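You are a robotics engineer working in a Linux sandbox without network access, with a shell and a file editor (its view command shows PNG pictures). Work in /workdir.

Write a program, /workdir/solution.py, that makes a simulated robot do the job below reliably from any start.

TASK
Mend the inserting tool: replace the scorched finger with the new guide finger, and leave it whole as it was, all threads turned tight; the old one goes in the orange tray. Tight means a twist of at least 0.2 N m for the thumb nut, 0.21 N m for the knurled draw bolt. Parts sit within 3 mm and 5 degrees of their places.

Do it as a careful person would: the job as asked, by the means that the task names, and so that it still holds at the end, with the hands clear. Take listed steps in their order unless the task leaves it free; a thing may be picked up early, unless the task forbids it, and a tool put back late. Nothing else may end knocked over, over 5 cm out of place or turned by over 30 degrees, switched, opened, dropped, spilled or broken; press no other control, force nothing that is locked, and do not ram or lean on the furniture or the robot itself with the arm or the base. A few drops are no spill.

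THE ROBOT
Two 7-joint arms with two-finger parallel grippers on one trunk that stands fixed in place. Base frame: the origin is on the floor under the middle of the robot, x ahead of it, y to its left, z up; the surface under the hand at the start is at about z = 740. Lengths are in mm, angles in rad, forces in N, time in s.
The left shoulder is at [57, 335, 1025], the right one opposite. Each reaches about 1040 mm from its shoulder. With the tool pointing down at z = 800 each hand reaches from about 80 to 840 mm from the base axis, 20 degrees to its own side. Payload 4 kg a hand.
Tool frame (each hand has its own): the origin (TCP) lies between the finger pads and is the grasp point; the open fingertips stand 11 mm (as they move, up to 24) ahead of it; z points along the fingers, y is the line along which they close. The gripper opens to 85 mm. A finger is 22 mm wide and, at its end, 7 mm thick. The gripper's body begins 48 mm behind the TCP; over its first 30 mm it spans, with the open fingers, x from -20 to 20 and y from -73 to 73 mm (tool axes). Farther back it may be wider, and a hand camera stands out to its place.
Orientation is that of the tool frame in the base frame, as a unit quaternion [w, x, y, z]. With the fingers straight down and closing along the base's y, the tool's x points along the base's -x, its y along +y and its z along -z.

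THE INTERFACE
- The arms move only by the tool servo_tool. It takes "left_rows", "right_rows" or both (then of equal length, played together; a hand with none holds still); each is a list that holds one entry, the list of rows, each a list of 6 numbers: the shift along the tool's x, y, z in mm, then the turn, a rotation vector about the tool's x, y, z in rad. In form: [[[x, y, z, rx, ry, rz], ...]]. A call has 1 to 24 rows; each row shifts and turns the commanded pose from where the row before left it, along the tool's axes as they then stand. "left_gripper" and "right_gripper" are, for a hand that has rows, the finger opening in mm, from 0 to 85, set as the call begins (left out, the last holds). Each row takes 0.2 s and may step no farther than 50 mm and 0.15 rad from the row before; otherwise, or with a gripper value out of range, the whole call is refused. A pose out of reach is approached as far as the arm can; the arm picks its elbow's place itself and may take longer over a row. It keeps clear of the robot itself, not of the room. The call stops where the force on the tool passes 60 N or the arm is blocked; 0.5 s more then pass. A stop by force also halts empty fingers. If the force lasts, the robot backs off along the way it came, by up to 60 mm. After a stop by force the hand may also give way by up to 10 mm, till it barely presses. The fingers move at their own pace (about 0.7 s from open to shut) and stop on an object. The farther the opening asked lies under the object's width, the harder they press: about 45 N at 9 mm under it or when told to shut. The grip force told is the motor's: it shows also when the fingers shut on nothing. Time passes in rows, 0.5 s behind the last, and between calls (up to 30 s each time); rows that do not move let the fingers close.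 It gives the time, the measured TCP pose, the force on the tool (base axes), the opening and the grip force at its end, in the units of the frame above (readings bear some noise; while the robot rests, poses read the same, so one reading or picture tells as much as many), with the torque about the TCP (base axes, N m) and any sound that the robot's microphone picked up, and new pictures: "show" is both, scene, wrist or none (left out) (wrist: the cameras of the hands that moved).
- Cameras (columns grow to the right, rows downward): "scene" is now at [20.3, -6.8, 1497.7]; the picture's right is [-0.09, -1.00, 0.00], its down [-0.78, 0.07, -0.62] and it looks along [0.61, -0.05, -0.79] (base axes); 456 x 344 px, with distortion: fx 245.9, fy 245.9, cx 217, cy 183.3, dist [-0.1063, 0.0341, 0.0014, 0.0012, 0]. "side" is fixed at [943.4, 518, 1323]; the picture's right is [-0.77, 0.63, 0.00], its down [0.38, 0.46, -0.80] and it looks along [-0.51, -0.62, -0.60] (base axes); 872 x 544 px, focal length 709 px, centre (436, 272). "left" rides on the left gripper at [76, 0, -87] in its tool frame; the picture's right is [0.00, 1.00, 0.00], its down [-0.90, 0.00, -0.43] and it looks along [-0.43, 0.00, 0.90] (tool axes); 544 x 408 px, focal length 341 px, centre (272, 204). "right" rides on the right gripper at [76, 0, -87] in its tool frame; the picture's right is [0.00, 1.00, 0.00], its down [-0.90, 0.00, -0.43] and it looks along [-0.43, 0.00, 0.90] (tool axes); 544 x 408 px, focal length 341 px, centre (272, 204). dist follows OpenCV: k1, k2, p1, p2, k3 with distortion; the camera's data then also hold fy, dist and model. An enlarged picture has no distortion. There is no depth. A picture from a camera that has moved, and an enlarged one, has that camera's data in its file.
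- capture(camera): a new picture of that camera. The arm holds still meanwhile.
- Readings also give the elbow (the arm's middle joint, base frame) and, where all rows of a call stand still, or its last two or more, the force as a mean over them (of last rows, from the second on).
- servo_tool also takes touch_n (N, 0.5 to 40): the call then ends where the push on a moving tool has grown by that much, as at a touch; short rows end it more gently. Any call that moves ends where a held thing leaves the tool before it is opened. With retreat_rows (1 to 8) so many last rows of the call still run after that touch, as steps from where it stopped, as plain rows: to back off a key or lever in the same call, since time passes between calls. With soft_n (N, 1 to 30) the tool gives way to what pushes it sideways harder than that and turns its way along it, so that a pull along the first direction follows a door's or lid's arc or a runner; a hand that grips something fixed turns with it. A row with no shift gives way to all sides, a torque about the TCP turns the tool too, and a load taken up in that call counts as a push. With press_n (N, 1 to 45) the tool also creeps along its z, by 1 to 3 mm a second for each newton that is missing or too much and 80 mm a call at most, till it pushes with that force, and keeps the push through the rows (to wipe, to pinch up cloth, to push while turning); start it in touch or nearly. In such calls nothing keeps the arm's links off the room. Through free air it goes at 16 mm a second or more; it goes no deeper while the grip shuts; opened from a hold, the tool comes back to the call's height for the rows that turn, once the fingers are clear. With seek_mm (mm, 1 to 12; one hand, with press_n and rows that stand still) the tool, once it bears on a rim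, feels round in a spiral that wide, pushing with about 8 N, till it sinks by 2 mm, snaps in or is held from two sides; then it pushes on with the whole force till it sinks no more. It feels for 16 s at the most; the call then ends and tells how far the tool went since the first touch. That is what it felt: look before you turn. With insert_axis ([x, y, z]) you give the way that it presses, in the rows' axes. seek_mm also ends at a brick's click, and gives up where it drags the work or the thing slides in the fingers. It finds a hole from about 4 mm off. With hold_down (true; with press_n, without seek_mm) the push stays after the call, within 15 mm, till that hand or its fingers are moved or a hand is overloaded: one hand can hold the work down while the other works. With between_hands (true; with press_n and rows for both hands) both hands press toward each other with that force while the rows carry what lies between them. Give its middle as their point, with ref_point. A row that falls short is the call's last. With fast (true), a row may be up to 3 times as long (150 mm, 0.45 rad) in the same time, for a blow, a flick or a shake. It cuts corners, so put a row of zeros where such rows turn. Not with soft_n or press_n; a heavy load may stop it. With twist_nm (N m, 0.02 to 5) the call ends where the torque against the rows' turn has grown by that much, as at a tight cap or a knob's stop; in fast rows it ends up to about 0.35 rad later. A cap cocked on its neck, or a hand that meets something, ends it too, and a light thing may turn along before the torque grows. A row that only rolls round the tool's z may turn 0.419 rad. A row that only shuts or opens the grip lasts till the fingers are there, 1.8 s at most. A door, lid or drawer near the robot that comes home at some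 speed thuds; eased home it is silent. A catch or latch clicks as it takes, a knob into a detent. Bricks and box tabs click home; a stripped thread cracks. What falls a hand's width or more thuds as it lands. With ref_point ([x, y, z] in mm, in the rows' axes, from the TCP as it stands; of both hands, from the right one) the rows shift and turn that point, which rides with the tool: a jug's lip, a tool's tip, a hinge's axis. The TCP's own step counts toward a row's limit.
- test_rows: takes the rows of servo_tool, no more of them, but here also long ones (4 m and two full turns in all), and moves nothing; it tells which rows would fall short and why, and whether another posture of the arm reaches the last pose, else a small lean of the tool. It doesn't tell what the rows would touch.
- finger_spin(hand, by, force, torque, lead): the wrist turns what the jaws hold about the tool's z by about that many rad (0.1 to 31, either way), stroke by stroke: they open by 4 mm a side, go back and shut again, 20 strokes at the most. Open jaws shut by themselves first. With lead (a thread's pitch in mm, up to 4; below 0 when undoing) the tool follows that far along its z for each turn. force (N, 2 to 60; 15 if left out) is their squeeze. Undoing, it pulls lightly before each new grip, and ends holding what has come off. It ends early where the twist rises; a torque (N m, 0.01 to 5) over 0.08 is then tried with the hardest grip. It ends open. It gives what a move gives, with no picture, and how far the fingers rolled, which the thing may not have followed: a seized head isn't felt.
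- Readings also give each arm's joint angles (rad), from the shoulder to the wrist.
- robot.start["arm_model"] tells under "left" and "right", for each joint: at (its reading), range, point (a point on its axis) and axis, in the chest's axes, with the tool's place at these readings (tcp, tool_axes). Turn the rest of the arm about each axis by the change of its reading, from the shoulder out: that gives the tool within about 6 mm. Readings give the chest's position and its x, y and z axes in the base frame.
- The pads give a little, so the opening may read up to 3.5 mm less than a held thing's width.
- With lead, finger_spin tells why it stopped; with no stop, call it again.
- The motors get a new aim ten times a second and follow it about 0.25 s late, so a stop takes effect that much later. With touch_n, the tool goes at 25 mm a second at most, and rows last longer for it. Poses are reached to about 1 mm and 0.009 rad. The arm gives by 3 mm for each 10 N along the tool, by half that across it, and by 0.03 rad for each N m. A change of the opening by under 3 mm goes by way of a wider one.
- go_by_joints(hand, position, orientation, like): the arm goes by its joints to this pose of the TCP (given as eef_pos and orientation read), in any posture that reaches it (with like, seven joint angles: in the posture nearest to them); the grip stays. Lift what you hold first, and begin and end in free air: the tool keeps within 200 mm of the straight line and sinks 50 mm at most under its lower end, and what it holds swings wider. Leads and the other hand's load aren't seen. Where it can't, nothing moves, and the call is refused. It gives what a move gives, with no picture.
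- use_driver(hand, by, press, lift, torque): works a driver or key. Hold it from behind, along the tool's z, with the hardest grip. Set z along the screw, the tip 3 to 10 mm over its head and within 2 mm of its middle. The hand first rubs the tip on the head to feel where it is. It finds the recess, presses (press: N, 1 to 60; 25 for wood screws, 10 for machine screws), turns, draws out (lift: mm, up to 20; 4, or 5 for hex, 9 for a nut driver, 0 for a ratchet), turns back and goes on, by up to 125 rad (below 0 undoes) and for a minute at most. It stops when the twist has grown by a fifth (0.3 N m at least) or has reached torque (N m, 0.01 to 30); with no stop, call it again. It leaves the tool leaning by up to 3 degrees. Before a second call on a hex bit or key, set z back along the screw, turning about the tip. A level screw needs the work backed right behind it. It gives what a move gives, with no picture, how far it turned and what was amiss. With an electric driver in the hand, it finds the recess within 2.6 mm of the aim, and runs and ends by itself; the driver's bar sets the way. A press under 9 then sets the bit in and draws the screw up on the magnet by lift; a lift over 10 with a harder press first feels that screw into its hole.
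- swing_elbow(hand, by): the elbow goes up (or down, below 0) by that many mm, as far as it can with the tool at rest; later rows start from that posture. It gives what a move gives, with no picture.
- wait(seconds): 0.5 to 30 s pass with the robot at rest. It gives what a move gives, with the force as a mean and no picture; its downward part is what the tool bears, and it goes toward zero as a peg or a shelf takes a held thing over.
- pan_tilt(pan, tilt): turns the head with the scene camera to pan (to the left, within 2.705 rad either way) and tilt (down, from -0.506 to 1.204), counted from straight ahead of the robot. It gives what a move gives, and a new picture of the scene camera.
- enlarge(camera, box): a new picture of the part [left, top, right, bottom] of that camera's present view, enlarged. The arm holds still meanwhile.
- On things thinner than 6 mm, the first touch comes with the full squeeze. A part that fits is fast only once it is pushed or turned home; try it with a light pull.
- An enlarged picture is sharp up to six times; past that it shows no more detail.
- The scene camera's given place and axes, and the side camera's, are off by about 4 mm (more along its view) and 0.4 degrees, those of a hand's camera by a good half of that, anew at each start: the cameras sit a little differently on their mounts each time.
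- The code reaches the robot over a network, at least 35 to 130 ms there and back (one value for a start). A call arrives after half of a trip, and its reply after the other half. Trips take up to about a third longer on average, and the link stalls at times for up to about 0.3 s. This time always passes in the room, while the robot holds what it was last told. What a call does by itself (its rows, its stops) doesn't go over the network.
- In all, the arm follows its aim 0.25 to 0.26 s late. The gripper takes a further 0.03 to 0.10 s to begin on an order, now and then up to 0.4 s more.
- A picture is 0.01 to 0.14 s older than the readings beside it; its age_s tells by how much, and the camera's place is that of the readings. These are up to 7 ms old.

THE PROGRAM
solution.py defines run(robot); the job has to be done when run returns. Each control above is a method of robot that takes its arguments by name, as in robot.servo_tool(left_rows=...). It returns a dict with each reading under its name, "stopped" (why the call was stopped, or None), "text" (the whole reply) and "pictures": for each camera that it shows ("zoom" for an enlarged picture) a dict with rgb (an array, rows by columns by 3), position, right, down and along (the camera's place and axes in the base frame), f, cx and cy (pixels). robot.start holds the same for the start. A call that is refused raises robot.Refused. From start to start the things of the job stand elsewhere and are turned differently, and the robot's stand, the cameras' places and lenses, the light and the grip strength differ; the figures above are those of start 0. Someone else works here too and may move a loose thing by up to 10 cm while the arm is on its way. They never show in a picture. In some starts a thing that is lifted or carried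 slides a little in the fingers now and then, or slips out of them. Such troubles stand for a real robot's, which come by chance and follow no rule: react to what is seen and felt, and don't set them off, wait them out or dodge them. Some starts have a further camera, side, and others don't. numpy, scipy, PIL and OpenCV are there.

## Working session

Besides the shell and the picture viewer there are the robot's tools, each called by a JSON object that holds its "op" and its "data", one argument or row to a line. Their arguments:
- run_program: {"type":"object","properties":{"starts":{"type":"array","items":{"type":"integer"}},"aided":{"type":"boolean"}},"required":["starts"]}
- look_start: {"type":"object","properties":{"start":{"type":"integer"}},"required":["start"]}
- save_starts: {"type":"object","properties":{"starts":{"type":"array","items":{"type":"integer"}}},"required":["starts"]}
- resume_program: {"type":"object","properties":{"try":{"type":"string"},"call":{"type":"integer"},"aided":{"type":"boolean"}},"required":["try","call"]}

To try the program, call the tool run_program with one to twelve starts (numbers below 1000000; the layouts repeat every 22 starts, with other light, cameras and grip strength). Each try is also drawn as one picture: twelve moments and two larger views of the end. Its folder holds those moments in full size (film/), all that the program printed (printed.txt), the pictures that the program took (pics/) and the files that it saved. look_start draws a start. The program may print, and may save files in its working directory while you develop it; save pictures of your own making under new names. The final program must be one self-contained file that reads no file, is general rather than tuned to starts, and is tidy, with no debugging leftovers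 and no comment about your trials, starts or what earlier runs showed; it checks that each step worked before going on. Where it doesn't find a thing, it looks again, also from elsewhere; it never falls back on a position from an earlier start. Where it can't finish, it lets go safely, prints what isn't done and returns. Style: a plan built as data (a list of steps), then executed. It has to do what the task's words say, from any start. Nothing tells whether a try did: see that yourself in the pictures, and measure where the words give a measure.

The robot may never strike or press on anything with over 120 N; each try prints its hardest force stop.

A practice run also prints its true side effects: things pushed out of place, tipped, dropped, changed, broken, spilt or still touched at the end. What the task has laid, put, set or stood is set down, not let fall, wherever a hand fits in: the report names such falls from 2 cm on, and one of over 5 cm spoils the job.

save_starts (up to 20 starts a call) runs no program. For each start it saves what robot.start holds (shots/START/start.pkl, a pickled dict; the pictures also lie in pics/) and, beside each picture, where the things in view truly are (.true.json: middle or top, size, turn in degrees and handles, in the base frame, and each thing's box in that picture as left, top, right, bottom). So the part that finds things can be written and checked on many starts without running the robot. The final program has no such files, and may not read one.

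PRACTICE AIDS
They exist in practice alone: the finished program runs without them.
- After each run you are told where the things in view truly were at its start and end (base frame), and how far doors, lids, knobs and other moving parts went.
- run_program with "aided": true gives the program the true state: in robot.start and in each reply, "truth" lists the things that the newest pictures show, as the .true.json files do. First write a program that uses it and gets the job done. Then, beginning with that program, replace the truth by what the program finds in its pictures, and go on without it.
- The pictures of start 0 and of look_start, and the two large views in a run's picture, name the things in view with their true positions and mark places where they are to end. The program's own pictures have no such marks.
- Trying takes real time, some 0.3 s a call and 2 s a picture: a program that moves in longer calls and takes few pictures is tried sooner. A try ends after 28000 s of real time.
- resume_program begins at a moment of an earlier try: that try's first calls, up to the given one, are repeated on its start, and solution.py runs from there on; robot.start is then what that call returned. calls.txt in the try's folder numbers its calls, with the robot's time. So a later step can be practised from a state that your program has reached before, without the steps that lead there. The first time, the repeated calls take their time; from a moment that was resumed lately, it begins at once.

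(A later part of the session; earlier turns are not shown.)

```bash
cd /workdir && ls && wc -l src/*.py && cat src/a_geom.py && cat src/b_parts.py
```

```text
bm.py
e1.py
e10.py
e11.py
e12.py
e13.py
e14.py
e15.py
e16.py
e2.py
e3.py
e4.py
e5.py
e6.py
e7.py
e8.py
e9.py
ed.py
explib.py
g1.py
g2.py
g3.py
g4.py
g5.py
g6.py
h1.py
h2.py
h3.py
last.sh
mk.py
mk.sh
mock.py
mockall.sh
mockout
mont.py
pc.py
pics
runs
shots
sl.sh
slides.py
solution.py
src
src_029
src_032
src_old
start0
summ.py
summ2.py
t1.py
t2.py
v
vlib.py
  106 src/a_geom.py
  218 src/b_parts.py
  241 src/c_see.py
  170 src/d_arm.py
   95 src/dev.py
   74 src/e_bench.py
  624 src/f_job.py
   32 src/g_plan.py
 1560 total
"""Mends the inserting tool: takes it apart, swaps the scorched finger and builds it up again.

Lengths are in mm and angles in rad. A pose is a position p with a rotation matrix: R for a
hand, Q for a thing. The plan is the list of steps at the end of the file.
"""
import itertools
from dataclasses import dataclass, replace
from functools import cached_property

import cv2
import numpy as np
from scipy import ndimage
from scipy.spatial import ConvexHull
from scipy.spatial.transform import Rotation

TABLE = 740.0
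UP = np.array([0.0, 0.0, 1.0])
LEVEL = np.eye(3)


class Trouble(Exception):
    """A step did not do what it was meant to."""


class Slipped(Trouble):
    """The hand has lost the part, or has not got hold of it."""


# ---------------------------------------------------------------- geometry

def norm(v):
    return float(np.linalg.norm(v))


def unit(v):
    return np.asarray(v, float) / norm(v)


def turn(v):
    return Rotation.from_rotvec(v).as_matrix()


def turn_of(R):
    return Rotation.from_matrix(R).as_rotvec()


def about_z(angle):
    c, s = np.cos(angle), np.sin(angle)
    return np.array([[c, -s, 0], [s, c, 0], [0, 0, 1.0]])


def heading(angle):
    return about_z(angle)[:, 0]


def bearing(v):
    return float(np.arctan2(v[1], v[0]))


def around(count, span=2 * np.pi):
    return np.arange(count) * span / count


def flat(v):
    return np.array([v[0], v[1], 0.0])


def at(p, z):
    return np.array([p[0], p[1], z], float)


def swing(a, b):
    """The smallest rotation that takes direction a to direction b, as a rotation vector."""
    n = np.cross(a, b)
    return unit(n) * np.arctan2(norm(n), a @ b) if norm(n) > 1e-9 else np.zeros(3)


def hand_axes(yaw, tilt=0.0):
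    """Fingers down with the camera side towards yaw; a positive tilt leans the wrist that way."""
    return about_z(yaw) @ np.diag([1.0, -1.0, -1.0]) @ turn([0.0, -tilt, 0.0])


def pad_reach(opening):
    """How far the fingertips stand ahead of the TCP."""
    return np.sqrt(57.15 ** 2 - (opening / 2 - 5.5) ** 2) - 32.6


def hand_boxes(opening):
    """The hand as rounded boxes in its own axes: centre, half sizes, radius. Fingers first."""
    tip, y = pad_reach(opening), opening / 2
    finger = np.array([[0, y + 3.5, tip - 19, 11, 3.5, 19, 0], [0, y + 8, tip - 28, 7, 3, 9, 4],
                       [0, y + 15, tip - 51, 8, 0, 0, 14], [0, y / 2 + 34, -58, 8, 0, 4, 16]])
    body = [[0, 0, -72, 8, 28, 12, 14], [0, 0, -215, 0, 0, 105, 52], [-45, 0, -100, 0, 0, 0, 26],
            [85, 0, -95, 0, 0, 0, 27], [62, 0, -145, 0, 20, 0, 33]]
    return np.r_[finger, finger * [1, -1, 1, 1, 1, 1, 1], body]


def clearance(boxes, p, R, points):
    """The least distance of boxes at a pose from the table and the points; below 0 they cut."""
    lowest = p[2] + boxes[:, :3] @ R[2] - boxes[:, 3:6] @ np.abs(R[2]) - boxes[:, 6]
    local = (points[points[:, 2] > lowest.min() - 20] - p) @ R
    beyond = np.abs(local[:, None] - boxes[:, :3]) - boxes[:, 3:6]
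    gaps = np.linalg.norm(np.maximum(beyond, 0), axis=2) + np.minimum(beyond.max(2), 0) - boxes[:, 6]
    return min(lowest.min() - TABLE, gaps.min(initial=20))


# ---------------------------------------------------------------- the things of the job

COLOURS = {  # hue (degrees), saturation and value, each from and to
    "red": (-40, 12, 0.4, 1.1, 0.15, 2), "amber": (22, 55, 0.33, 1.1, 0.25, 2),
    "brass": (5, 60, 0.33, 1.1, 0.22, 2), "bronze": (3, 40, 0.3, 1.1, 0.1, 2),
    "orange": (6, 29, 0.5, 1.1, 0.25, 2), "cream": (18, 75, 0.1, 0.48, 0.33, 2),
    "rust": (-12, 24, 0.4, 1.1, 0.06, 0.55), "black": (-99, 299, -1, 0.5, -1, 0.52),
    "steel": (-99, 299, -1, 0.3, 0.12, 2)}


@dataclass(eq=False)
class Piece:
    """A convex piece of a thing; the outline of a traced piece shows in pictures."""
    points: np.ndarray
    colour: str = None
    traced: bool = True
    solid: bool = True

    def moved(self, p, Q):
        return Piece(self.points @ Q.T + p, self.colour, self.traced, self.solid)

    @cached_property
    def filling(self):
        """Points all over the piece, for clearance tests."""
        hull, low, high = ConvexHull(self.points), self.points.min(0), self.points.max(0)
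        counts = np.ceil((high - low) / max(4, (hull.volume / 100) ** (1 / 3))).astype(int) + 1
        grid = np.array(list(itertools.product(*map(np.linspace, low, high, counts))))
        return np.r_[self.points, grid[(grid @ hull.equations[:, :3].T + hull.equations[:, 3]).max(1) < 0.1]]


def disc(r, z, x=0.0, y=0.0):
    return np.array([r * heading(a) + [x, y, z] for a in around(48 if r > 20 else 20)])


def drum(r, z0, z1, x=0.0, y=0.0, bevel=0.0):
    return np.r_[disc(r, z0, x, y), disc(r, z1 - bevel, x, y), disc(r - bevel, z1, x, y)]


def block(dx, dy, z0, z1, x=0.0, y=0.0, corner=0.0):
    rim = [(np.array([dx / 2 - corner, dy / 2 - corner, 0]) + corner * heading(a)) * [sx, sy, 0]
           for sx in (-1, 1) for sy in (-1, 1) for a in np.linspace(0, np.pi / 2, 5 if corner else 1)]
    return np.array([v + [x, y, z] for v in rim for z in (z0, z1)])


def hole(r, z, x=0.0):
    return Piece(disc(r, z, x), solid=False)


@dataclass(eq=False)
class Grip:
    """The hand's pose in the axes of the part that it holds."""
    offset: np.ndarray
    axes: np.ndarray
    yaw: float
    width: float
    opening: float
    cost: float = 0.0
    exact: bool = True      # whether the part may go into the tool from this grip

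    def hand(self, p, Q):
        return p + Q @ self.offset, Q @ self.axes

    def part(self, p, R):
        Q = R @ self.axes.T
        return p - Q @ self.offset, Q


def grips(width, opening, height, past, yaws, tilts, x=0.0, cost=0.0, exact=True):
    """Grips whose fingertips reach so far past a point of the part; tilts are in degrees."""
    found = []
    for yaw, tilt in itertools.product(yaws, np.radians(tilts)):
        axes = hand_axes(yaw, tilt)
        offset = np.array([x, 0, height]) - axes[:, 2] * (pad_reach(width) - past)
        found.append(Grip(offset, axes, yaw, width, opening, cost + 2 * abs(tilt) * exact, exact))
    return found


def rescues(width, opening, height, past, yaws, tilts):
    """Grips for a part that has fallen over or is hard to reach."""
    return grips(width, opening, height, past, yaws, (*tilts, *np.negative(tilts)), cost=6, exact=False)


def tipped(degrees):
    return turn([0, np.radians(degrees), 0])


def turned_round(Q, count):
    return [about_z(a) @ Q for a in around(count)]


@dataclass(eq=False)
class Kind:
    """What is known of a sort of thing. Its origin is the middle of its underside."""
    shape: list
    fold: int = 0           # how many times it looks alike in a full turn; 0 if it is round
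    grips: list = ()
    rise: float = 0.0       # the lift that frees it from its seat
    leeway: float = 0.0     # stopping no higher than this over its seat, it has gone in
    thread: float = 0.0     # how much higher it stands when it is unscrewed
    rests: tuple = (LEVEL,)  # the ways in which it can stand or lie; it is put down in the first

    @cached_property
    def points(self):
        return np.concatenate([piece.points for piece in self.shape])

    @cached_property
    def middle(self):
        return (self.points.min(0) + self.points.max(0)) / 2

    @cached_property
    def boxes(self):
        spans = [(piece.points.min(0), piece.points.max(0)) for piece in self.shape if piece.solid]
        return np.array([[*(low + high) / 2, *(high - low) / 2, 0] for low, high in spans])

    def attitudes(self, rest=LEVEL):
        """A way of resting, in all directions that look different."""
        if abs(rest[2, 2]) < 0.9:
            return turned_round(rest, 24)
        return turned_round(rest, 24)[:12] if self.fold else [rest]

    def resting(self, spot, Q):
        """The position at which the thing, turned by Q, rests with its middle over the spot."""
        return at(spot - Q @ self.middle, spot[2] - (self.points @ Q[2]).min())


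STUDS = (-62.0, 62.0)
BODY = Kind(fold=2, shape=[
    Piece(drum(85, 0, 13.6, bevel=1), "amber"), Piece(drum(38, 13.6, 34), traced=False),
    *(Piece(drum(5.5, 13.6, 17.2, *70 * heading(a + np.pi / 6)[:2])) for a in around(6)),
    *(Piece(drum(r, 13.6, z, x), traced=False) for x in STUDS for r, z in ((8, 38), (3, 57.5)))])
HOLDER = Kind(fold=2, shape=[
    *(Piece(block(21, 21.4, 0, 3.5, x), "steel") for x in (-26.7, 26.7)),
    *(Piece(drum(4.2, 3.5, 7, x), "steel") for x in (-27.8, 27.8)),
    Piece(block(32.6, 27, 0, 4.2), "cream"), Piece(block(23.2, 20.2, 4.2, 21), "cream", traced=False),
    Piece(block(5, 7, 21, 81), traced=False, solid=False)])
TRAY = Kind(fold=2, shape=[
    Piece(np.r_[block(126, 106, 0, 0, corner=10), block(131, 111, 28, 30, corner=11)], "orange", solid=False),
    Piece(block(124, 104, 0, 4), "orange", traced=False),
    *(Piece(block(4, 100, 0, 29, x=x), "orange", traced=False) for x in (-63, 63)),
    *(Piece(block(120, 4, 0, 29, y=y), "orange", traced=False) for y in (-53, 53))])
SLIGHT, ALL_ROUND = (0, -5, 5, -11, 11), around(24)
BOLT = Kind(
    [Piece(drum(3, 0, 80), "steel"), Piece(drum(11, 80, 84), "red"), Piece(drum(13.5, 84, 97, bevel=0.7), "red")],
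    grips=grips(27, 42, 90, 6, ALL_ROUND, (-55, 55)) + rescues(27, 44, 90, 5, (0, np.pi), (65, 82, 100, 115)),
    rise=88, leeway=8, thread=4.4, rests=(tipped(82.5),))
CAP = Kind(
    [Piece(drum(27.9, 0, 21.5, bevel=2.2), "cream"), hole(8.2, 21.5), hole(23, 0)],
    grips=(grips(56, 72, 11, 7, ALL_ROUND, SLIGHT) + rescues(56, 76, 13, 4, ALL_ROUND, (22, 40, 50, 90))
           + rescues(56, 76, 8.5, 4, ALL_ROUND, (130, 140))),
    rise=34, leeway=3.5, rests=(LEVEL, tipped(90), tipped(180)))
STRIPPER = Kind(
    [Piece(drum(16.6, 0, 10), "bronze"), Piece(drum(7.8, 10, 71), "bronze"), hole(4.4, 71)],
    grips=(grips(16, 26, 65.5, 6, ALL_ROUND, SLIGHT) + rescues(16, 32, 45, 3, ALL_ROUND, (25, 50, 60, 70))
           + rescues(16, 32, 30, 6, (0, np.pi), (80, 98, 115))),
    rise=68, leeway=8, rests=(LEVEL, tipped(98.2)))
NUT = Kind(
    [Piece(drum(7, 0, 4), "brass"), Piece(drum(12.2, 4, 17), "brass"), hole(2.9, 17), hole(2.9, 0)],
    grips=(grips(25, 33, 11, 6.5, ALL_ROUND, (0,)) + rescues(25, 38, 12, 2.5, ALL_ROUND, (20, 40, 50))
           + rescues(25, 38, 10.5, 5, (0, np.pi), (72, 90, 108)) + rescues(25, 38, 5, 2.5, ALL_ROUND, (130, 140))),
    rise=14, leeway=5, thread=6, rests=(LEVEL, tipped(90), tipped(180)))
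RING = Kind(
    [Piece(block(144, 18.4, 0, 12, corner=9.2), "black"), Piece(drum(29.5, 0, 12), "black"),
     hole(23.3, 12), *(hole(3.5, 12, x) for x in STUDS)],
    grips=grips(59, 74, 6, 3, (0, np.pi), (0, -5, 5)) + rescues(59, 80, 7.5, 1, (0, np.pi), (15, 28)),
    fold=2, rise=68, leeway=4.5)


def finger_kind(colour):
    """A guide finger, held across its thickness (its x axis) or, by one edge, across its breadth."""
    blade = np.r_[block(5, 7, 0, 70), block(2, 5, 77.5, 77.5)]
    holds = grips(5, 14, 62, 10, (-np.pi / 2, np.pi / 2), (0, -6, 6, -12, 12))
    for x in (-7, 7):
        holds += grips(7, 17, 62, 10, (0, np.pi), (0, -8, 8, -16, 16), x, cost=0.5)
    for width, yaws in ((5, (-np.pi / 2, np.pi / 2)), (7, (0, np.pi))):
        for tilt, past in ((55, -5), (65, -2.5), (90, 2)):
            holds += rescues(width, 20, 48, past, yaws, (tilt,))
    return Kind([Piece(block(11, 7, 16, 20), colour), Piece(blade, colour)], fold=2, grips=holds, rise=70, leeway=7,
                rests=(tipped(90) @ about_z(np.pi / 2), tipped(93.3)))


FINGER, SCORCHED = finger_kind("steel"), finger_kind("rust")
SLOTS = [f"finger {k}" for k in range(6)]
ASSEMBLY = {  # name: kind, seat in the axes of the tool's body, turn there
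    **{name: (FINGER, at(20 * heading(a), 18.5), a) for name, a in zip(SLOTS, around(6))},
    "clamp ring": (RING, UP * 38, 0), "stripper": (STRIPPER, UP * 38, 0),
    "first nut": (NUT, [STUDS[0], 0, 50], 0), "second nut": (NUT, [STUDS[1], 0, 50], 0),
    "guide cap": (CAP, UP * 88.5, 0), "draw bolt": (BOLT, UP * 30, 0)}


@dataclass(eq=False)
class Thing:
    """A thing on the bench, and where it is thought to be."""
    name: str
    kind: Kind
    p: np.ndarray
    Q: np.ndarray
    seat: tuple = None
    place: str = "table"    # or "tool", "holder", "tray", "hand", "fallen" or, before it is found again, "lost"
    shunned: tuple = ()     # the hand's axes in the grips that have failed on it

    @property
    def middle(self):
        return self.p + self.Q @ self.kind.middle

    def pieces(self):
        return [piece.moved(self.p, self.Q) for piece in self.kind.shape]


def tool_with(names):
    """The tool's body with the named parts on it, as one thing to look for."""
    parts = [piece.moved(np.array(p), about_z(a))
             for kind, p, a in map(ASSEMBLY.get, names) for piece in kind.shape]
    for piece in parts:
        piece.traced &= piece.points[:, 2].max() > 60 and piece.colour not in ("steel", "bronze")
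        piece.colour = piece.colour if piece.colour in ("red", "cream", "black") else None
    return Kind(BODY.shape + parts, fold=2)
```

```bash
cd /workdir && cat src/c_see.py
```

```text
# ---------------------------------------------------------------- seeing

BENCH_GREY = np.array([0.43, 0.455, 0.5], np.float32)


def within(x, low, high, soft):
    return np.clip(0.5 + np.minimum(x - low, high - x) / soft, 0, 1)


class View:
    """A picture with its camera. Colours are judged against the table's colour in it."""

    def __init__(self, picture, table=None):
        self.f = np.array([picture["f"], picture.get("fy", picture["f"])])
        self.centre = np.array([picture["cx"], picture["cy"]]) - 0.5
        rgb = np.asarray(picture["rgb"], np.float32) / 255
        if picture.get("dist") is not None:
            K = np.r_[np.c_[np.diag(self.f), self.centre], [UP]]
            rgb = cv2.undistort(rgb, K, np.array(picture["dist"], float))
        self.rgb = cv2.GaussianBlur(rgb, (0, 0), 0.7)
        self.lab = cv2.cvtColor(self.rgb, cv2.COLOR_RGB2Lab)
        self.size = np.array(rgb.shape[1::-1])
        self.given = np.array(picture["position"]), np.c_[picture["right"], picture["down"], picture["along"]]
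        self.origin, self.axes = self.given
        self.table, self.maps = self.commonest_grey() if table is None else table, {}
        self.hidden = np.zeros(rgb.shape[:2], np.uint8)

    def commonest_grey(self):
        colours = self.rgb[::4, ::4].reshape(-1, 3)
        r, g, b = np.log((colours + 0.01) / BENCH_GREY).T
        grey = (np.abs(r - b + 0.05) < 0.25) & (np.abs(g - (r + b) / 2) < 0.05) & (np.abs(g) < 0.5)
        return np.median(colours[grey], 0) if grey.any() else BENCH_GREY

    def remount(self, mount, shift=0.0):
        """Correct the given camera pose by a shift and a turn in the camera's own axes."""
        origin, axes = self.given
        self.origin, self.axes = origin + axes @ mount[:3] + shift, axes @ turn(mount[3:])

    def pixel(self, points):
        local = (np.asarray(points, float) - self.origin) @ self.axes
        return self.centre + self.f * local[..., :2] / np.maximum(local[..., 2:], 1.0)

    def ground(self, pixel, z):
        ray = self.axes @ np.r_[(pixel - self.centre) / self.f, 1]
        return self.origin + ray * (z - self.origin[2]) / min(ray[2], -1e-3)

    def shows(self, pixels, hidden=None):
        """Which pixels lie in the picture and are not hidden."""
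        seen = np.all((pixels >= 3) & (pixels <= self.size - 4), -1)
        columns, rows = pixels[seen].round().astype(int).T
        seen[seen] = (self.hidden if hidden is None else hidden)[rows, columns] == 0
        return seen

    @staticmethod
    def sample(image, pixels):
        return cv2.remap(image, pixels.astype(np.float32), None, cv2.INTER_LINEAR)

    @staticmethod
    def fill(image, pixels, value, margin=0):
        polygon = (np.clip(pixels, -2000, 2000) * 8).round().astype(np.int32)
        cv2.fillConvexPoly(image, polygon, value, shift=3)
        if margin:
            cv2.polylines(image, [polygon], True, value, 2 * margin, shift=3)

    def hulls(self, shape, p=np.zeros(3), Q=LEVEL):
        """Each piece with the points and the pixels of its outline, the lowest piece first."""
        for piece in sorted(shape, key=lambda piece: round((piece.points @ Q[2]).max(), 1)):
            pixels = self.pixel(piece.points @ Q.T + p)
            order = cv2.convexHull(pixels.astype(np.float32), returnPoints=False)[:, 0]
            yield piece, piece.points[order], pixels[order]

    def mask(self, pieces, margin=0):
        covered = np.zeros_like(self.hidden)
        for _, _, pixels in self.hulls(pieces):
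            self.fill(covered, pixels, 1, margin)
        return covered

    def likeness(self, colour):
        """For each pixel, how well it fits one of COLOURS, "table" or "warm", from 0 to 1."""
        if colour not in self.maps:
            rgb = self.rgb * (BENCH_GREY / self.table)
            r, g, b = np.moveaxis(np.log((cv2.blur(rgb, (3, 3)) + 0.01) / (BENCH_GREY + 0.01)), 2, 0)
            if colour == "warm":
                like = within(r - b, 0.38, 9, 0.1)
            elif colour == "table":
                like = (within(r - b, -0.25, 0.13, 0.06) * within(g - (r + b) / 2, -0.08, 0.05, 0.03)
                        * within(g, -0.55, 0.55, 0.2))
            else:
                h, s, v = np.moveaxis(cv2.cvtColor(rgb.astype(np.float32), cv2.COLOR_RGB2HSV), 2, 0)
                h0, h1, s0, s1, v0, v1 = COLOURS[colour]
                like = within((h + 90) % 360 - 90, h0, h1, 8) * within(s, s0, s1, 0.1) * within(v, v0, v1, 0.1)
                table = self.likeness("table")
                if colour == "black":
                    darker = (v + 0.01) / (cv2.morphologyEx(v, cv2.MORPH_CLOSE, np.ones((41, 41))) + 0.01)
                    table = table * within(darker, 0.8, 9, 0.1)
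                like = like * (1 - table)
            self.maps[colour] = like.astype(np.float32)
        return self.maps[colour]

    def match(self, kind, p, Q, slack, taken):
        """Slide the thing's coloured silhouette by up to slack pixels: the best score and position."""
        middle = p + Q @ kind.middle
        pixels = self.pixel(kind.points @ Q.T + p)
        step = max(1.0, np.ptp(pixels, axis=0).max() / 56)
        corner, slide = pixels.min(0) - 4 * step, int(np.ceil(slack / step))
        width, height = (np.ptp(pixels, axis=0) / step).astype(int) + 9
        names = [None, *sorted({piece.colour for piece in kind.shape} - {None})]
        labels = np.zeros((height, width), np.uint8)
        for piece, _, outline in self.hulls(kind.shape, p, Q):
            self.fill(labels, (outline - corner) / step, 1 + names.index(piece.colour))
        body = (labels > 0).astype(np.uint8)
        rim = cv2.dilate(body, np.ones((7, 7))) - cv2.dilate(body, np.ones((3, 3)))
        warp = np.c_[np.eye(2) * step, corner - slide * step]

        def window(image, outside):
            return cv2.warpAffine(image, warp, (width + 2 * slide, height + 2 * slide),
                                  flags=cv2.INTER_LINEAR | cv2.WARP_INVERSE_MAP, borderValue=outside)

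        def mean(image, area):
            return np.maximum(cv2.matchTemplate(image, np.float32(area / max(area.sum(), 1)), cv2.TM_CCORR), 0)

        unseen, others = window(self.hidden, 1) > 0, window(taken, 0) > 0
        likes = [window(self.likeness(name), 0) * ~others for name in names[1:]]
        score = 1
        for k, like in enumerate(likes):
            score = score * mean(np.where(unseen, np.float32(0.3), like), labels == k + 2) ** (1 / len(likes))
        apart = 0.7 * (1 - np.max(likes, 0)) + 0.3 * np.maximum(window(self.likeness("table"), 0), others)
        score = score * mean(np.where(unseen, 0.7, apart).astype(np.float32), rim)
        row, column = np.unravel_index(np.argmax(score), score.shape)
        found = self.ground(self.pixel(middle) + (np.array([column, row]) - slide) * step, middle[2])
        return float(score[row, column]), p + found - middle

    def search(self, kind, attitudes, level, taken):
        """The best score and pose of a thing that rests at a level in one of the attitudes."""
        colours = {piece.colour for piece in kind.shape} - {None}
        seen = [self.likeness(colour) * (self.hidden + taken == 0) > 0.5 for colour in colours]
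        scarce = min(seen, key=np.sum)
        tries = [(0.0, np.zeros(3), LEVEL)]
        for column, row in itertools.product(*(range(40, size, 80) for size in self.size)):
            spot = self.ground(np.array([column, row]), level)
            if scarce[max(row - 70, 0):row + 70, max(column - 70, 0):column + 70].sum() < 8 or norm(flat(spot)) > 1300:
                continue
            for Q in attitudes:
                tries.append((*self.match(kind, kind.resting(spot, Q), Q, 48, taken), Q))
        score, p, Q = max(tries, key=lambda found: found[0])
        return self.match_near(kind, p, Q, taken) if score > 0 else (score, p, Q)

    def match_near(self, kind, p, Q, taken):
        """The best score and pose close to a given one."""
        middle, tries = p + Q @ kind.middle, []
        for angle in np.radians((0, -3, 3, -6, 6, -9, 9) if kind.fold or Q[2, 2] < 0.9 else (0,)):
            turned = about_z(angle) @ Q
            tries.append((*self.match(kind, middle - turned @ kind.middle, turned, 14, taken), turned))
        return max(tries, key=lambda found: found[0])

    def outline(self, shape, p, Q):
        """Points (in the shape's axes) along the visible outlines, with their outward normals."""
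        points, normals, covered = [], [], self.hidden.copy()
        for piece, corners, pixels in reversed(list(self.hulls(shape, p, Q))):
            if piece.traced:
                sides = np.roll(pixels, -1, 0) - pixels
                lengths = np.linalg.norm(sides, axis=1) + 1e-9
                ends = np.cumsum(lengths)
                s = np.linspace(0, ends[-1], int(np.clip(ends[-1] / 3, 10, 140)), endpoint=False)
                k = np.searchsorted(ends, s, side="right")
                t = (1 - (ends[k] - s) / lengths[k])[:, None]
                seen = self.shows(pixels[k] + t * sides[k], covered)
                points.append(((1 - t) * corners[k] + t * np.roll(corners, -1, 0)[k])[seen])
                normals.append((sides[k, ::-1] * [1, -1] / lengths[k, None])[seen])
            self.fill(covered, pixels, 1, margin=2 if piece.solid or piece.colour else 1)
        return np.concatenate(points), np.concatenate(normals)

    def edges(self, spots, normals, reach):
        """The strongest colour edge within reach along each normal: its offset and a weight."""
        steps = np.arange(-reach - 1.5, reach + 1.6, 0.5)
        across = normals[:, None, ::-1] * [1, -1]
        line = spots[:, None] + steps[:, None] * normals[:, None]
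        colours = sum(self.sample(self.lab, line + k * across) for k in (-1, 0, 1)) * [0.2, 0.33, 0.33]
        slope = np.linalg.norm(colours[:, 4:] - colours[:, :-4], axis=2)
        steps, rows = steps[2:-2], np.arange(len(spots))
        k = 1 + np.argmax((slope * (1 - 0.4 * (steps / (reach + 0.5)) ** 2))[:, 1:-1], 1)
        a, b, c = slope[rows, k - 1], slope[rows, k], slope[rows, k + 1]
        peak = (b >= a) & (b >= c)
        shift = np.where(peak, 0.25 * (a - c) / np.minimum(a - 2 * b + c, -1e-6), 0)
        return steps[k] + shift, peak * np.clip((b - 1.2) / 4, 0, 1)


def fit_edges(views, shape, pose_of, spread, reaches=(6, 4, 2.5, 2, 2)):
    """Adjust the values behind pose_of, from 0, until the shape's outlines lie on the pictures' edges.

    Spread tells how far off each value may be. Returns the values and the share of the outline
    that the pictures bear out."""
    spread = np.array(spread, float)
    values = np.zeros(len(spread))
    for reach in reaches:
        p, Q = pose_of(values)
        marks = []
        for view in views:
            points, normals = view.outline(shape, p, Q)
            if len(points) < 8:
                return values, 0.0
            spots = view.pixel(points @ Q.T + p)
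            offset, weight = view.edges(spots, normals, reach)
            marks.append((view, points, normals, spots + normals * offset[:, None], weight))

        def misses(values):
            p, Q = pose_of(values)
            return np.concatenate([np.sum((view.pixel(points @ Q.T + p) - edge) * normals, 1)
                                   for view, points, normals, edge, _ in marks])

        weight = np.concatenate([mark[-1] for mark in marks])
        miss = misses(values)
        slopes = np.array([(misses(values + 0.01 * step) - miss) / 0.01 for step in np.diag(spread)]).T
        step = np.zeros(len(values))
        for scale in np.geomspace(reach, reach / 4, 6):
            w = weight / (1 + ((miss + slopes @ step) / scale) ** 2) ** 2
            stiffness = slopes.T @ (w[:, None] * slopes) + np.eye(len(step))
            step = -np.linalg.solve(stiffness, slopes.T @ (w * miss) + values / spread)
        values = values + step * spread
    return values, float(np.mean(weight * (np.abs(misses(values)) < 1.2)))


def fit_pose(views, kind, p, Q, shift=(5, 5, 0.2), twist=(1e-3, 1e-3, 0.1)):
    """Refine a thing's pose about its middle: the share of its outline borne out, and the pose."""
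    middle = p + Q @ kind.middle

    def pose_of(values):
        turned = turn(values[3:]) @ Q
        return middle + values[:3] - turned @ kind.middle, turned

    spins = kind.fold or Q[2, 2] < 0.9
    values, support = fit_edges(views, kind.shape, pose_of, [*shift, *twist[:2], twist[2] if spins else 1e-6])
    return (support, *pose_of(values))


def best_fit(view, kind, p, Q, sink=0.2):
    """The best of several fits that begin round a rough pose."""
    starts = [p] + [p + 2.5 * heading(a) for a in around(4)]
    return max((fit_pose([view], kind, start, Q, (5, 5, sink)) for start in starts), key=lambda fit: fit[0])
```

```bash
cd /workdir && cat src/d_arm.py && cat src/e_bench.py
```

```text
# ---------------------------------------------------------------- one arm

class Arm:
    """Keeps track of an arm's commanded pose and moves it to poses in the base frame."""

    def __init__(self, robot, side):
        self.robot, self.side = robot, side
        model = robot.start["arm_model"][side]
        joints, axes = np.array(model["point"]), np.array(model["axis"])
        self.shoulder = np.array(robot.start["chest position"]) + at(joints[0], joints[1][2])
        self.upper, self.fore = norm(joints[3] - joints[1]), norm(joints[5] - joints[3])
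        self.wrist = norm(np.array(model["tcp"]) - joints[5])
        self.roll_sign = np.sign(axes[6] @ np.array(model["tool_axes"][2]))
        self.outward = 1.0 if side == "left" else -1.0
        self.mount = self.table = None      # of the hand camera, once it is calibrated
        self.shift = np.zeros(3)            # makes this arm's readings agree with the other's
        self.held = self.hold = None        # the thing in the hand and the grip on it
        self.read(robot.start)
        self.resync()

    def read(self, reply):
        def get(name):
            return reply[f"{self.side}_{name}"]

        w, x, y, z = get("orientation")
        self.p, self.R = np.array(get("eef_pos")) + self.shift, Rotation.from_quat([x, y, z, w]).as_matrix()
        self.force = np.array(reply.get(f"{self.side}_mean force", get("force")))
        self.twist = float(np.array(get("wrist_torque")) @ UP)
        self.opening, self.roll = get("opening"), self.roll_sign * get("joint angles")[6]
        self.stopped = reply.get("stopped") or ("out of reach" if "out of reach" in reply.get("text", "") else "")

    def resync(self):
        """Take the commanded pose from the measured one, less what the arm gives under load."""
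        push = self.R.T @ self.force if norm(self.force) > 2 else np.zeros(3)
        self.aim_p, self.aim_R = self.p - self.R @ (push * [0.15, 0.15, 0.3]), self.R
        self.fixes = 1

    def posture(self, p, R):
        """Spare reach, wrist bend and wrist roll at a pose, with the elbow up and a little out."""
        reach = p - self.wrist * R[:, 2] - self.shoulder
        d = norm(reach)
        u = reach / d
        along = min((d * d + self.upper ** 2 - self.fore ** 2) / (2 * d), self.upper)
        up = unit(UP - u * u[2])
        elbow = 0.94 * up + 0.34 * self.outward * np.cross(up, u)
        x, y, z = R.T @ unit(reach - along * u - np.sqrt(self.upper ** 2 - along ** 2) * elbow)
        return self.upper + self.fore - d, np.arccos(np.clip(z, -1, 1)), np.arctan2(-y, x)

    def strain(self, p, R):
        """How awkward a pose is: about 1 where it nears a limit of the arm, far more beyond."""
        spare, bend, roll = self.posture(p, R)
        across = -self.outward * bearing(p - self.wrist * R[:, 2] - self.shoulder)
        excess = np.array([(10 - spare) / 6, 3 - spare, (spare - 330) / 30, (across - 0.88) / 0.07, (bend - 1.9) / 0.1,
                           (0.4 - bend) / 0.12, (abs(roll - 0.25 * self.outward) - 2.3) / 0.2])
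        return float(np.exp(np.minimum(excess, 30)).sum())

    def eased(self, p, R, spare=14):
        """R, leaned towards the shoulder as far as it takes to bring p within reach."""
        axis = np.cross(UP, unit(flat(self.shoulder - p)))
        for lean in np.arange(0, 1.2, 0.01):
            if self.posture(p, turn(axis * lean) @ R)[0] >= spare:
                return turn(axis * lean) @ R
        return R

    def rolled(self, p, R, roll):
        """R, turned about its own z so that the wrist has this roll."""
        return R @ about_z(roll - self.posture(p, R)[2])

    def path(self, p0, R0, p, R, speed):
        """Poses, a row apart, up to (p, R), rolling the way that keeps the wrist in range."""
        lean = swing(R0[:, 2], R[:, 2])
        roll = turn_of((turn(lean) @ R0).T @ R)[2]

        def pose(t, roll):
            return p0 + t * (p - p0), turn(t * lean) @ R0 @ about_z(t * roll)

        def winding(roll):
            rolls = np.unwrap([self.posture(*pose(t, roll))[2] for t in np.linspace(0, 1, 13)])
            return abs(rolls[-1] + 2 * np.pi * round((self.roll - rolls[0]) / (2 * np.pi)))

        if abs(roll) > 0.3:
            roll = min((roll, roll - np.sign(roll) * 2 * np.pi), key=winding)
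        n = int(np.ceil(max(norm(p - p0) / (0.2 * speed), np.hypot(norm(lean), roll) / 0.135, 1)))
        return [pose(i / n, roll) for i in range(1, n + 1)]

    def servo(self, poses, opening=None, **options):
        """Play poses; returns True if the call was stopped or fell short before their end."""
        if opening is not None:
            options[f"{self.side}_gripper"] = float(opening)
        for i in range(0, len(poses), 24):
            part = [(self.aim_p, self.aim_R)] + poses[i:i + 24]
            rows = [[float(v) for v in (*R0.T @ (p - p0), *turn_of(R0.T @ R))]
                    for (p0, R0), (p, R) in zip(part, part[1:])]
            self.read(self.robot.servo_tool(**{f"{self.side}_rows": [rows]}, **options))
            self.aim_p, self.aim_R = part[-1]
            if self.stopped:
                self.resync()
            elif norm(self.force) < 2.5:
                self.fixes = min(self.fixes + 1, 5)
                self.aim_p = self.aim_p + (self.p - self.aim_p) / self.fixes
                self.aim_R = turn(turn_of(self.R @ self.aim_R.T) / self.fixes) @ self.aim_R
            self.follow_load()
            if self.stopped:
                return True
        return False

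    def follow_load(self):
        if self.held:
            thing = self.held
            thing.p, thing.Q = self.hold.part(self.p, self.R)
            if "left the tool" in self.stopped or self.opening < max(self.hold.width - 6, 1):
                thing.place, self.held = "lost", None
                raise Slipped(f"the {thing.name} slipped out of the hand")

    def move(self, p, R=None, speed=200, opening=None, rest=0, **options):
        R = self.aim_R if R is None else R
        return self.servo(self.path(self.aim_p, self.aim_R, p, R, speed) + [(p, R)] * rest, opening, **options)

    def go(self, p, R=None, **options):
        """A move through free air that has to arrive."""
        if self.move(p, R, **options) and norm(self.p - p) > 3:
            raise Trouble(f"the {self.side} hand did not get to {np.round(p)}: {self.stopped}")

    def unwind(self):
        """From high over the table, go by the joints to the arm's plainest posture."""
        self.read(self.robot.go_by_joints(hand=self.side, position=at(self.shoulder + [440, 0, 0], 1090).tolist(),
                                          orientation=[0, 1, 0, 0], like=[0, 0.5, -0.3, 1.3, 0.2, 1.4, 0]))
        self.resync()
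        self.follow_load()

    def settle(self, p, R, within=0.6):
        """Trim what is left of the hand's error across the table."""
        for _ in range(2):
            error = flat(self.p - p)
            if np.abs(error).max() < within:
                break
            self.aim_p = at(p, self.aim_p[2]) + 0.75 * error
            self.go(p, R, rest=1)

    def rolling(self, angle, p):
        """Poses at p that turn the hand clockwise, as seen from the wrist."""
        n = int(np.ceil(abs(angle) / 0.41))
        return [(p, self.aim_R @ about_z(angle * i / n)) for i in range(1, n + 1)]

    def roll_to(self, R, sense):
        """The roll, in this sense, that brings the hand round to R."""
        return sense * ((sense * turn_of(self.aim_R.T @ R)[2] + 0.5) % (2 * np.pi) - 0.5)

    def roll_by(self, angle, sink=0.0, **options):
        """Sink a little and then roll; returns how far the hand went."""
        p, R = self.aim_p - sink * UP, self.aim_R
        if self.servo([(p, R)] * bool(sink) + self.rolling(angle, p), **options):
            return -self.roll_to(R, -np.sign(angle))
        return angle

    def fingers(self, opening):
        self.servo([(self.aim_p, self.aim_R)], opening)

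    def look(self):
        view = View(self.robot.capture(camera=self.side)["pictures"][self.side], self.table)
        view.remount(np.zeros(6) if self.mount is None else self.mount, self.shift)
        boxes = hand_boxes(self.opening)[:8] + [0, 0, 0, 1, 1, 1, 0]
        boxes[:, 3:6] += 0.7 * boxes[:, 6:]
        view.hidden = view.mask([Piece(block(2 * dx, 2 * dy, z - dz, z + dz, x, y)).moved(self.p, self.R)
                                 for x, y, z, dx, dy, dz, _ in boxes], margin=2)
        if self.held:
            view.hidden |= view.mask(self.held.pieces(), margin=12)
        return view


# ---------------------------------------------------------------- the bench

class Bench:
    """What is known of the table: the things on it and where it has been seen bare."""

    CELL = 10.0

    def __init__(self, centre):
        steps = np.arange(-600, 601, self.CELL)
        self.centre = centre
        self.cells = at(centre, TABLE) + np.array([[(x, y, 0) for y in steps] for x in steps])
        self.bare = np.zeros(self.cells.shape[:2], bool)
        self.things = {}
        self.unknown = np.zeros((0, 3))

    def add(self, thing):
        self.things[thing.name] = thing

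    def others(self, thing=None):
        return [other for other in self.things.values() if other is not thing and other.place not in ("hand", "lost")]

    def pieces(self, without=None):
        return [piece for thing in self.others(without) for piece in thing.pieces()]

    def obstacles(self, without=None):
        return np.concatenate([self.unknown] + [piece.filling @ thing.Q.T + thing.p for thing in self.others(without)
                                                for piece in thing.kind.shape if piece.solid])

    def index(self, points):
        found = np.round((points[..., :2] - self.cells[0, 0, :2]) / self.CELL).astype(int)
        return tuple(np.moveaxis(np.clip(found, 0, len(self.cells) - 1), -1, 0))

    def covered(self, without=None):
        covered = np.zeros(self.bare.shape, np.uint8)
        for piece in self.pieces(without):
            cv2.fillConvexPoly(covered, cv2.convexHull(np.int32(self.index(piece.points)[::-1]).T.copy()), 1)
        return covered > 0

    def note(self, view):
        """Mark the cells that the view shows as bare."""
        pixels = view.pixel(self.cells)
        seen = view.shows(pixels, view.hidden | view.mask(self.pieces(), margin=3))
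        self.bare |= seen & (view.sample(cv2.erode(view.likeness("table"), np.ones((3, 3))), pixels) > 0.5)
        self.raise_unknown()

    def give_up(self, spot, radius):
        """Do not count on the table round this spot any more."""
        self.bare &= np.linalg.norm(self.cells - at(spot, TABLE), axis=2) > radius

    def count_along(self, marked, aim, distances):
        """For each cell, how many marked cells lie at these distances on its way to a point."""
        way = at(aim, TABLE) - self.cells
        way /= np.maximum(np.linalg.norm(way, axis=2, keepdims=True), 1)
        return np.sum([marked[self.index(self.cells + way * d)] for d in distances], 0)

    def raise_unknown(self):
        """Whatever stands beyond bare table, such as the leaflet, is taken to rise steeply away from the tool."""
        unknown = ~ndimage.binary_closing(self.bare | ndimage.binary_dilation(self.covered(), iterations=2))
        unknown &= self.count_along(self.bare, np.zeros(3), range(20, 420, 20)) > 2
        heights = ndimage.grey_dilation(20 * unknown * self.count_along(unknown, self.centre, range(0, 140, 10)), 5)
        self.unknown = (self.cells + heights[..., None] * UP)[::2, ::2][heights[::2, ::2] > 45]

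    def is_table(self, spot):
        return ndimage.binary_dilation(self.bare | self.covered(), iterations=2)[self.index(spot)]

    def spots(self, thing, Q):
        """Spots where the thing, turned by Q, has bare table all round; the less, the more a spot costs."""
        outline = np.round((thing.kind.points - thing.kind.middle) @ Q[1::-1].T / self.CELL).astype(np.int32)
        under = cv2.fillConvexPoly(np.zeros((21, 21), np.uint8), cv2.convexHull(outline + 10), 1)
        room = self.CELL * cv2.erode(ndimage.distance_transform_edt(self.bare & ~self.covered(thing)), under)
        room[1::2] = room[:, 1::2] = 0
        return 1.5 * np.exp((28 - room[room > 27]) / 18), self.cells[room > 27]
```

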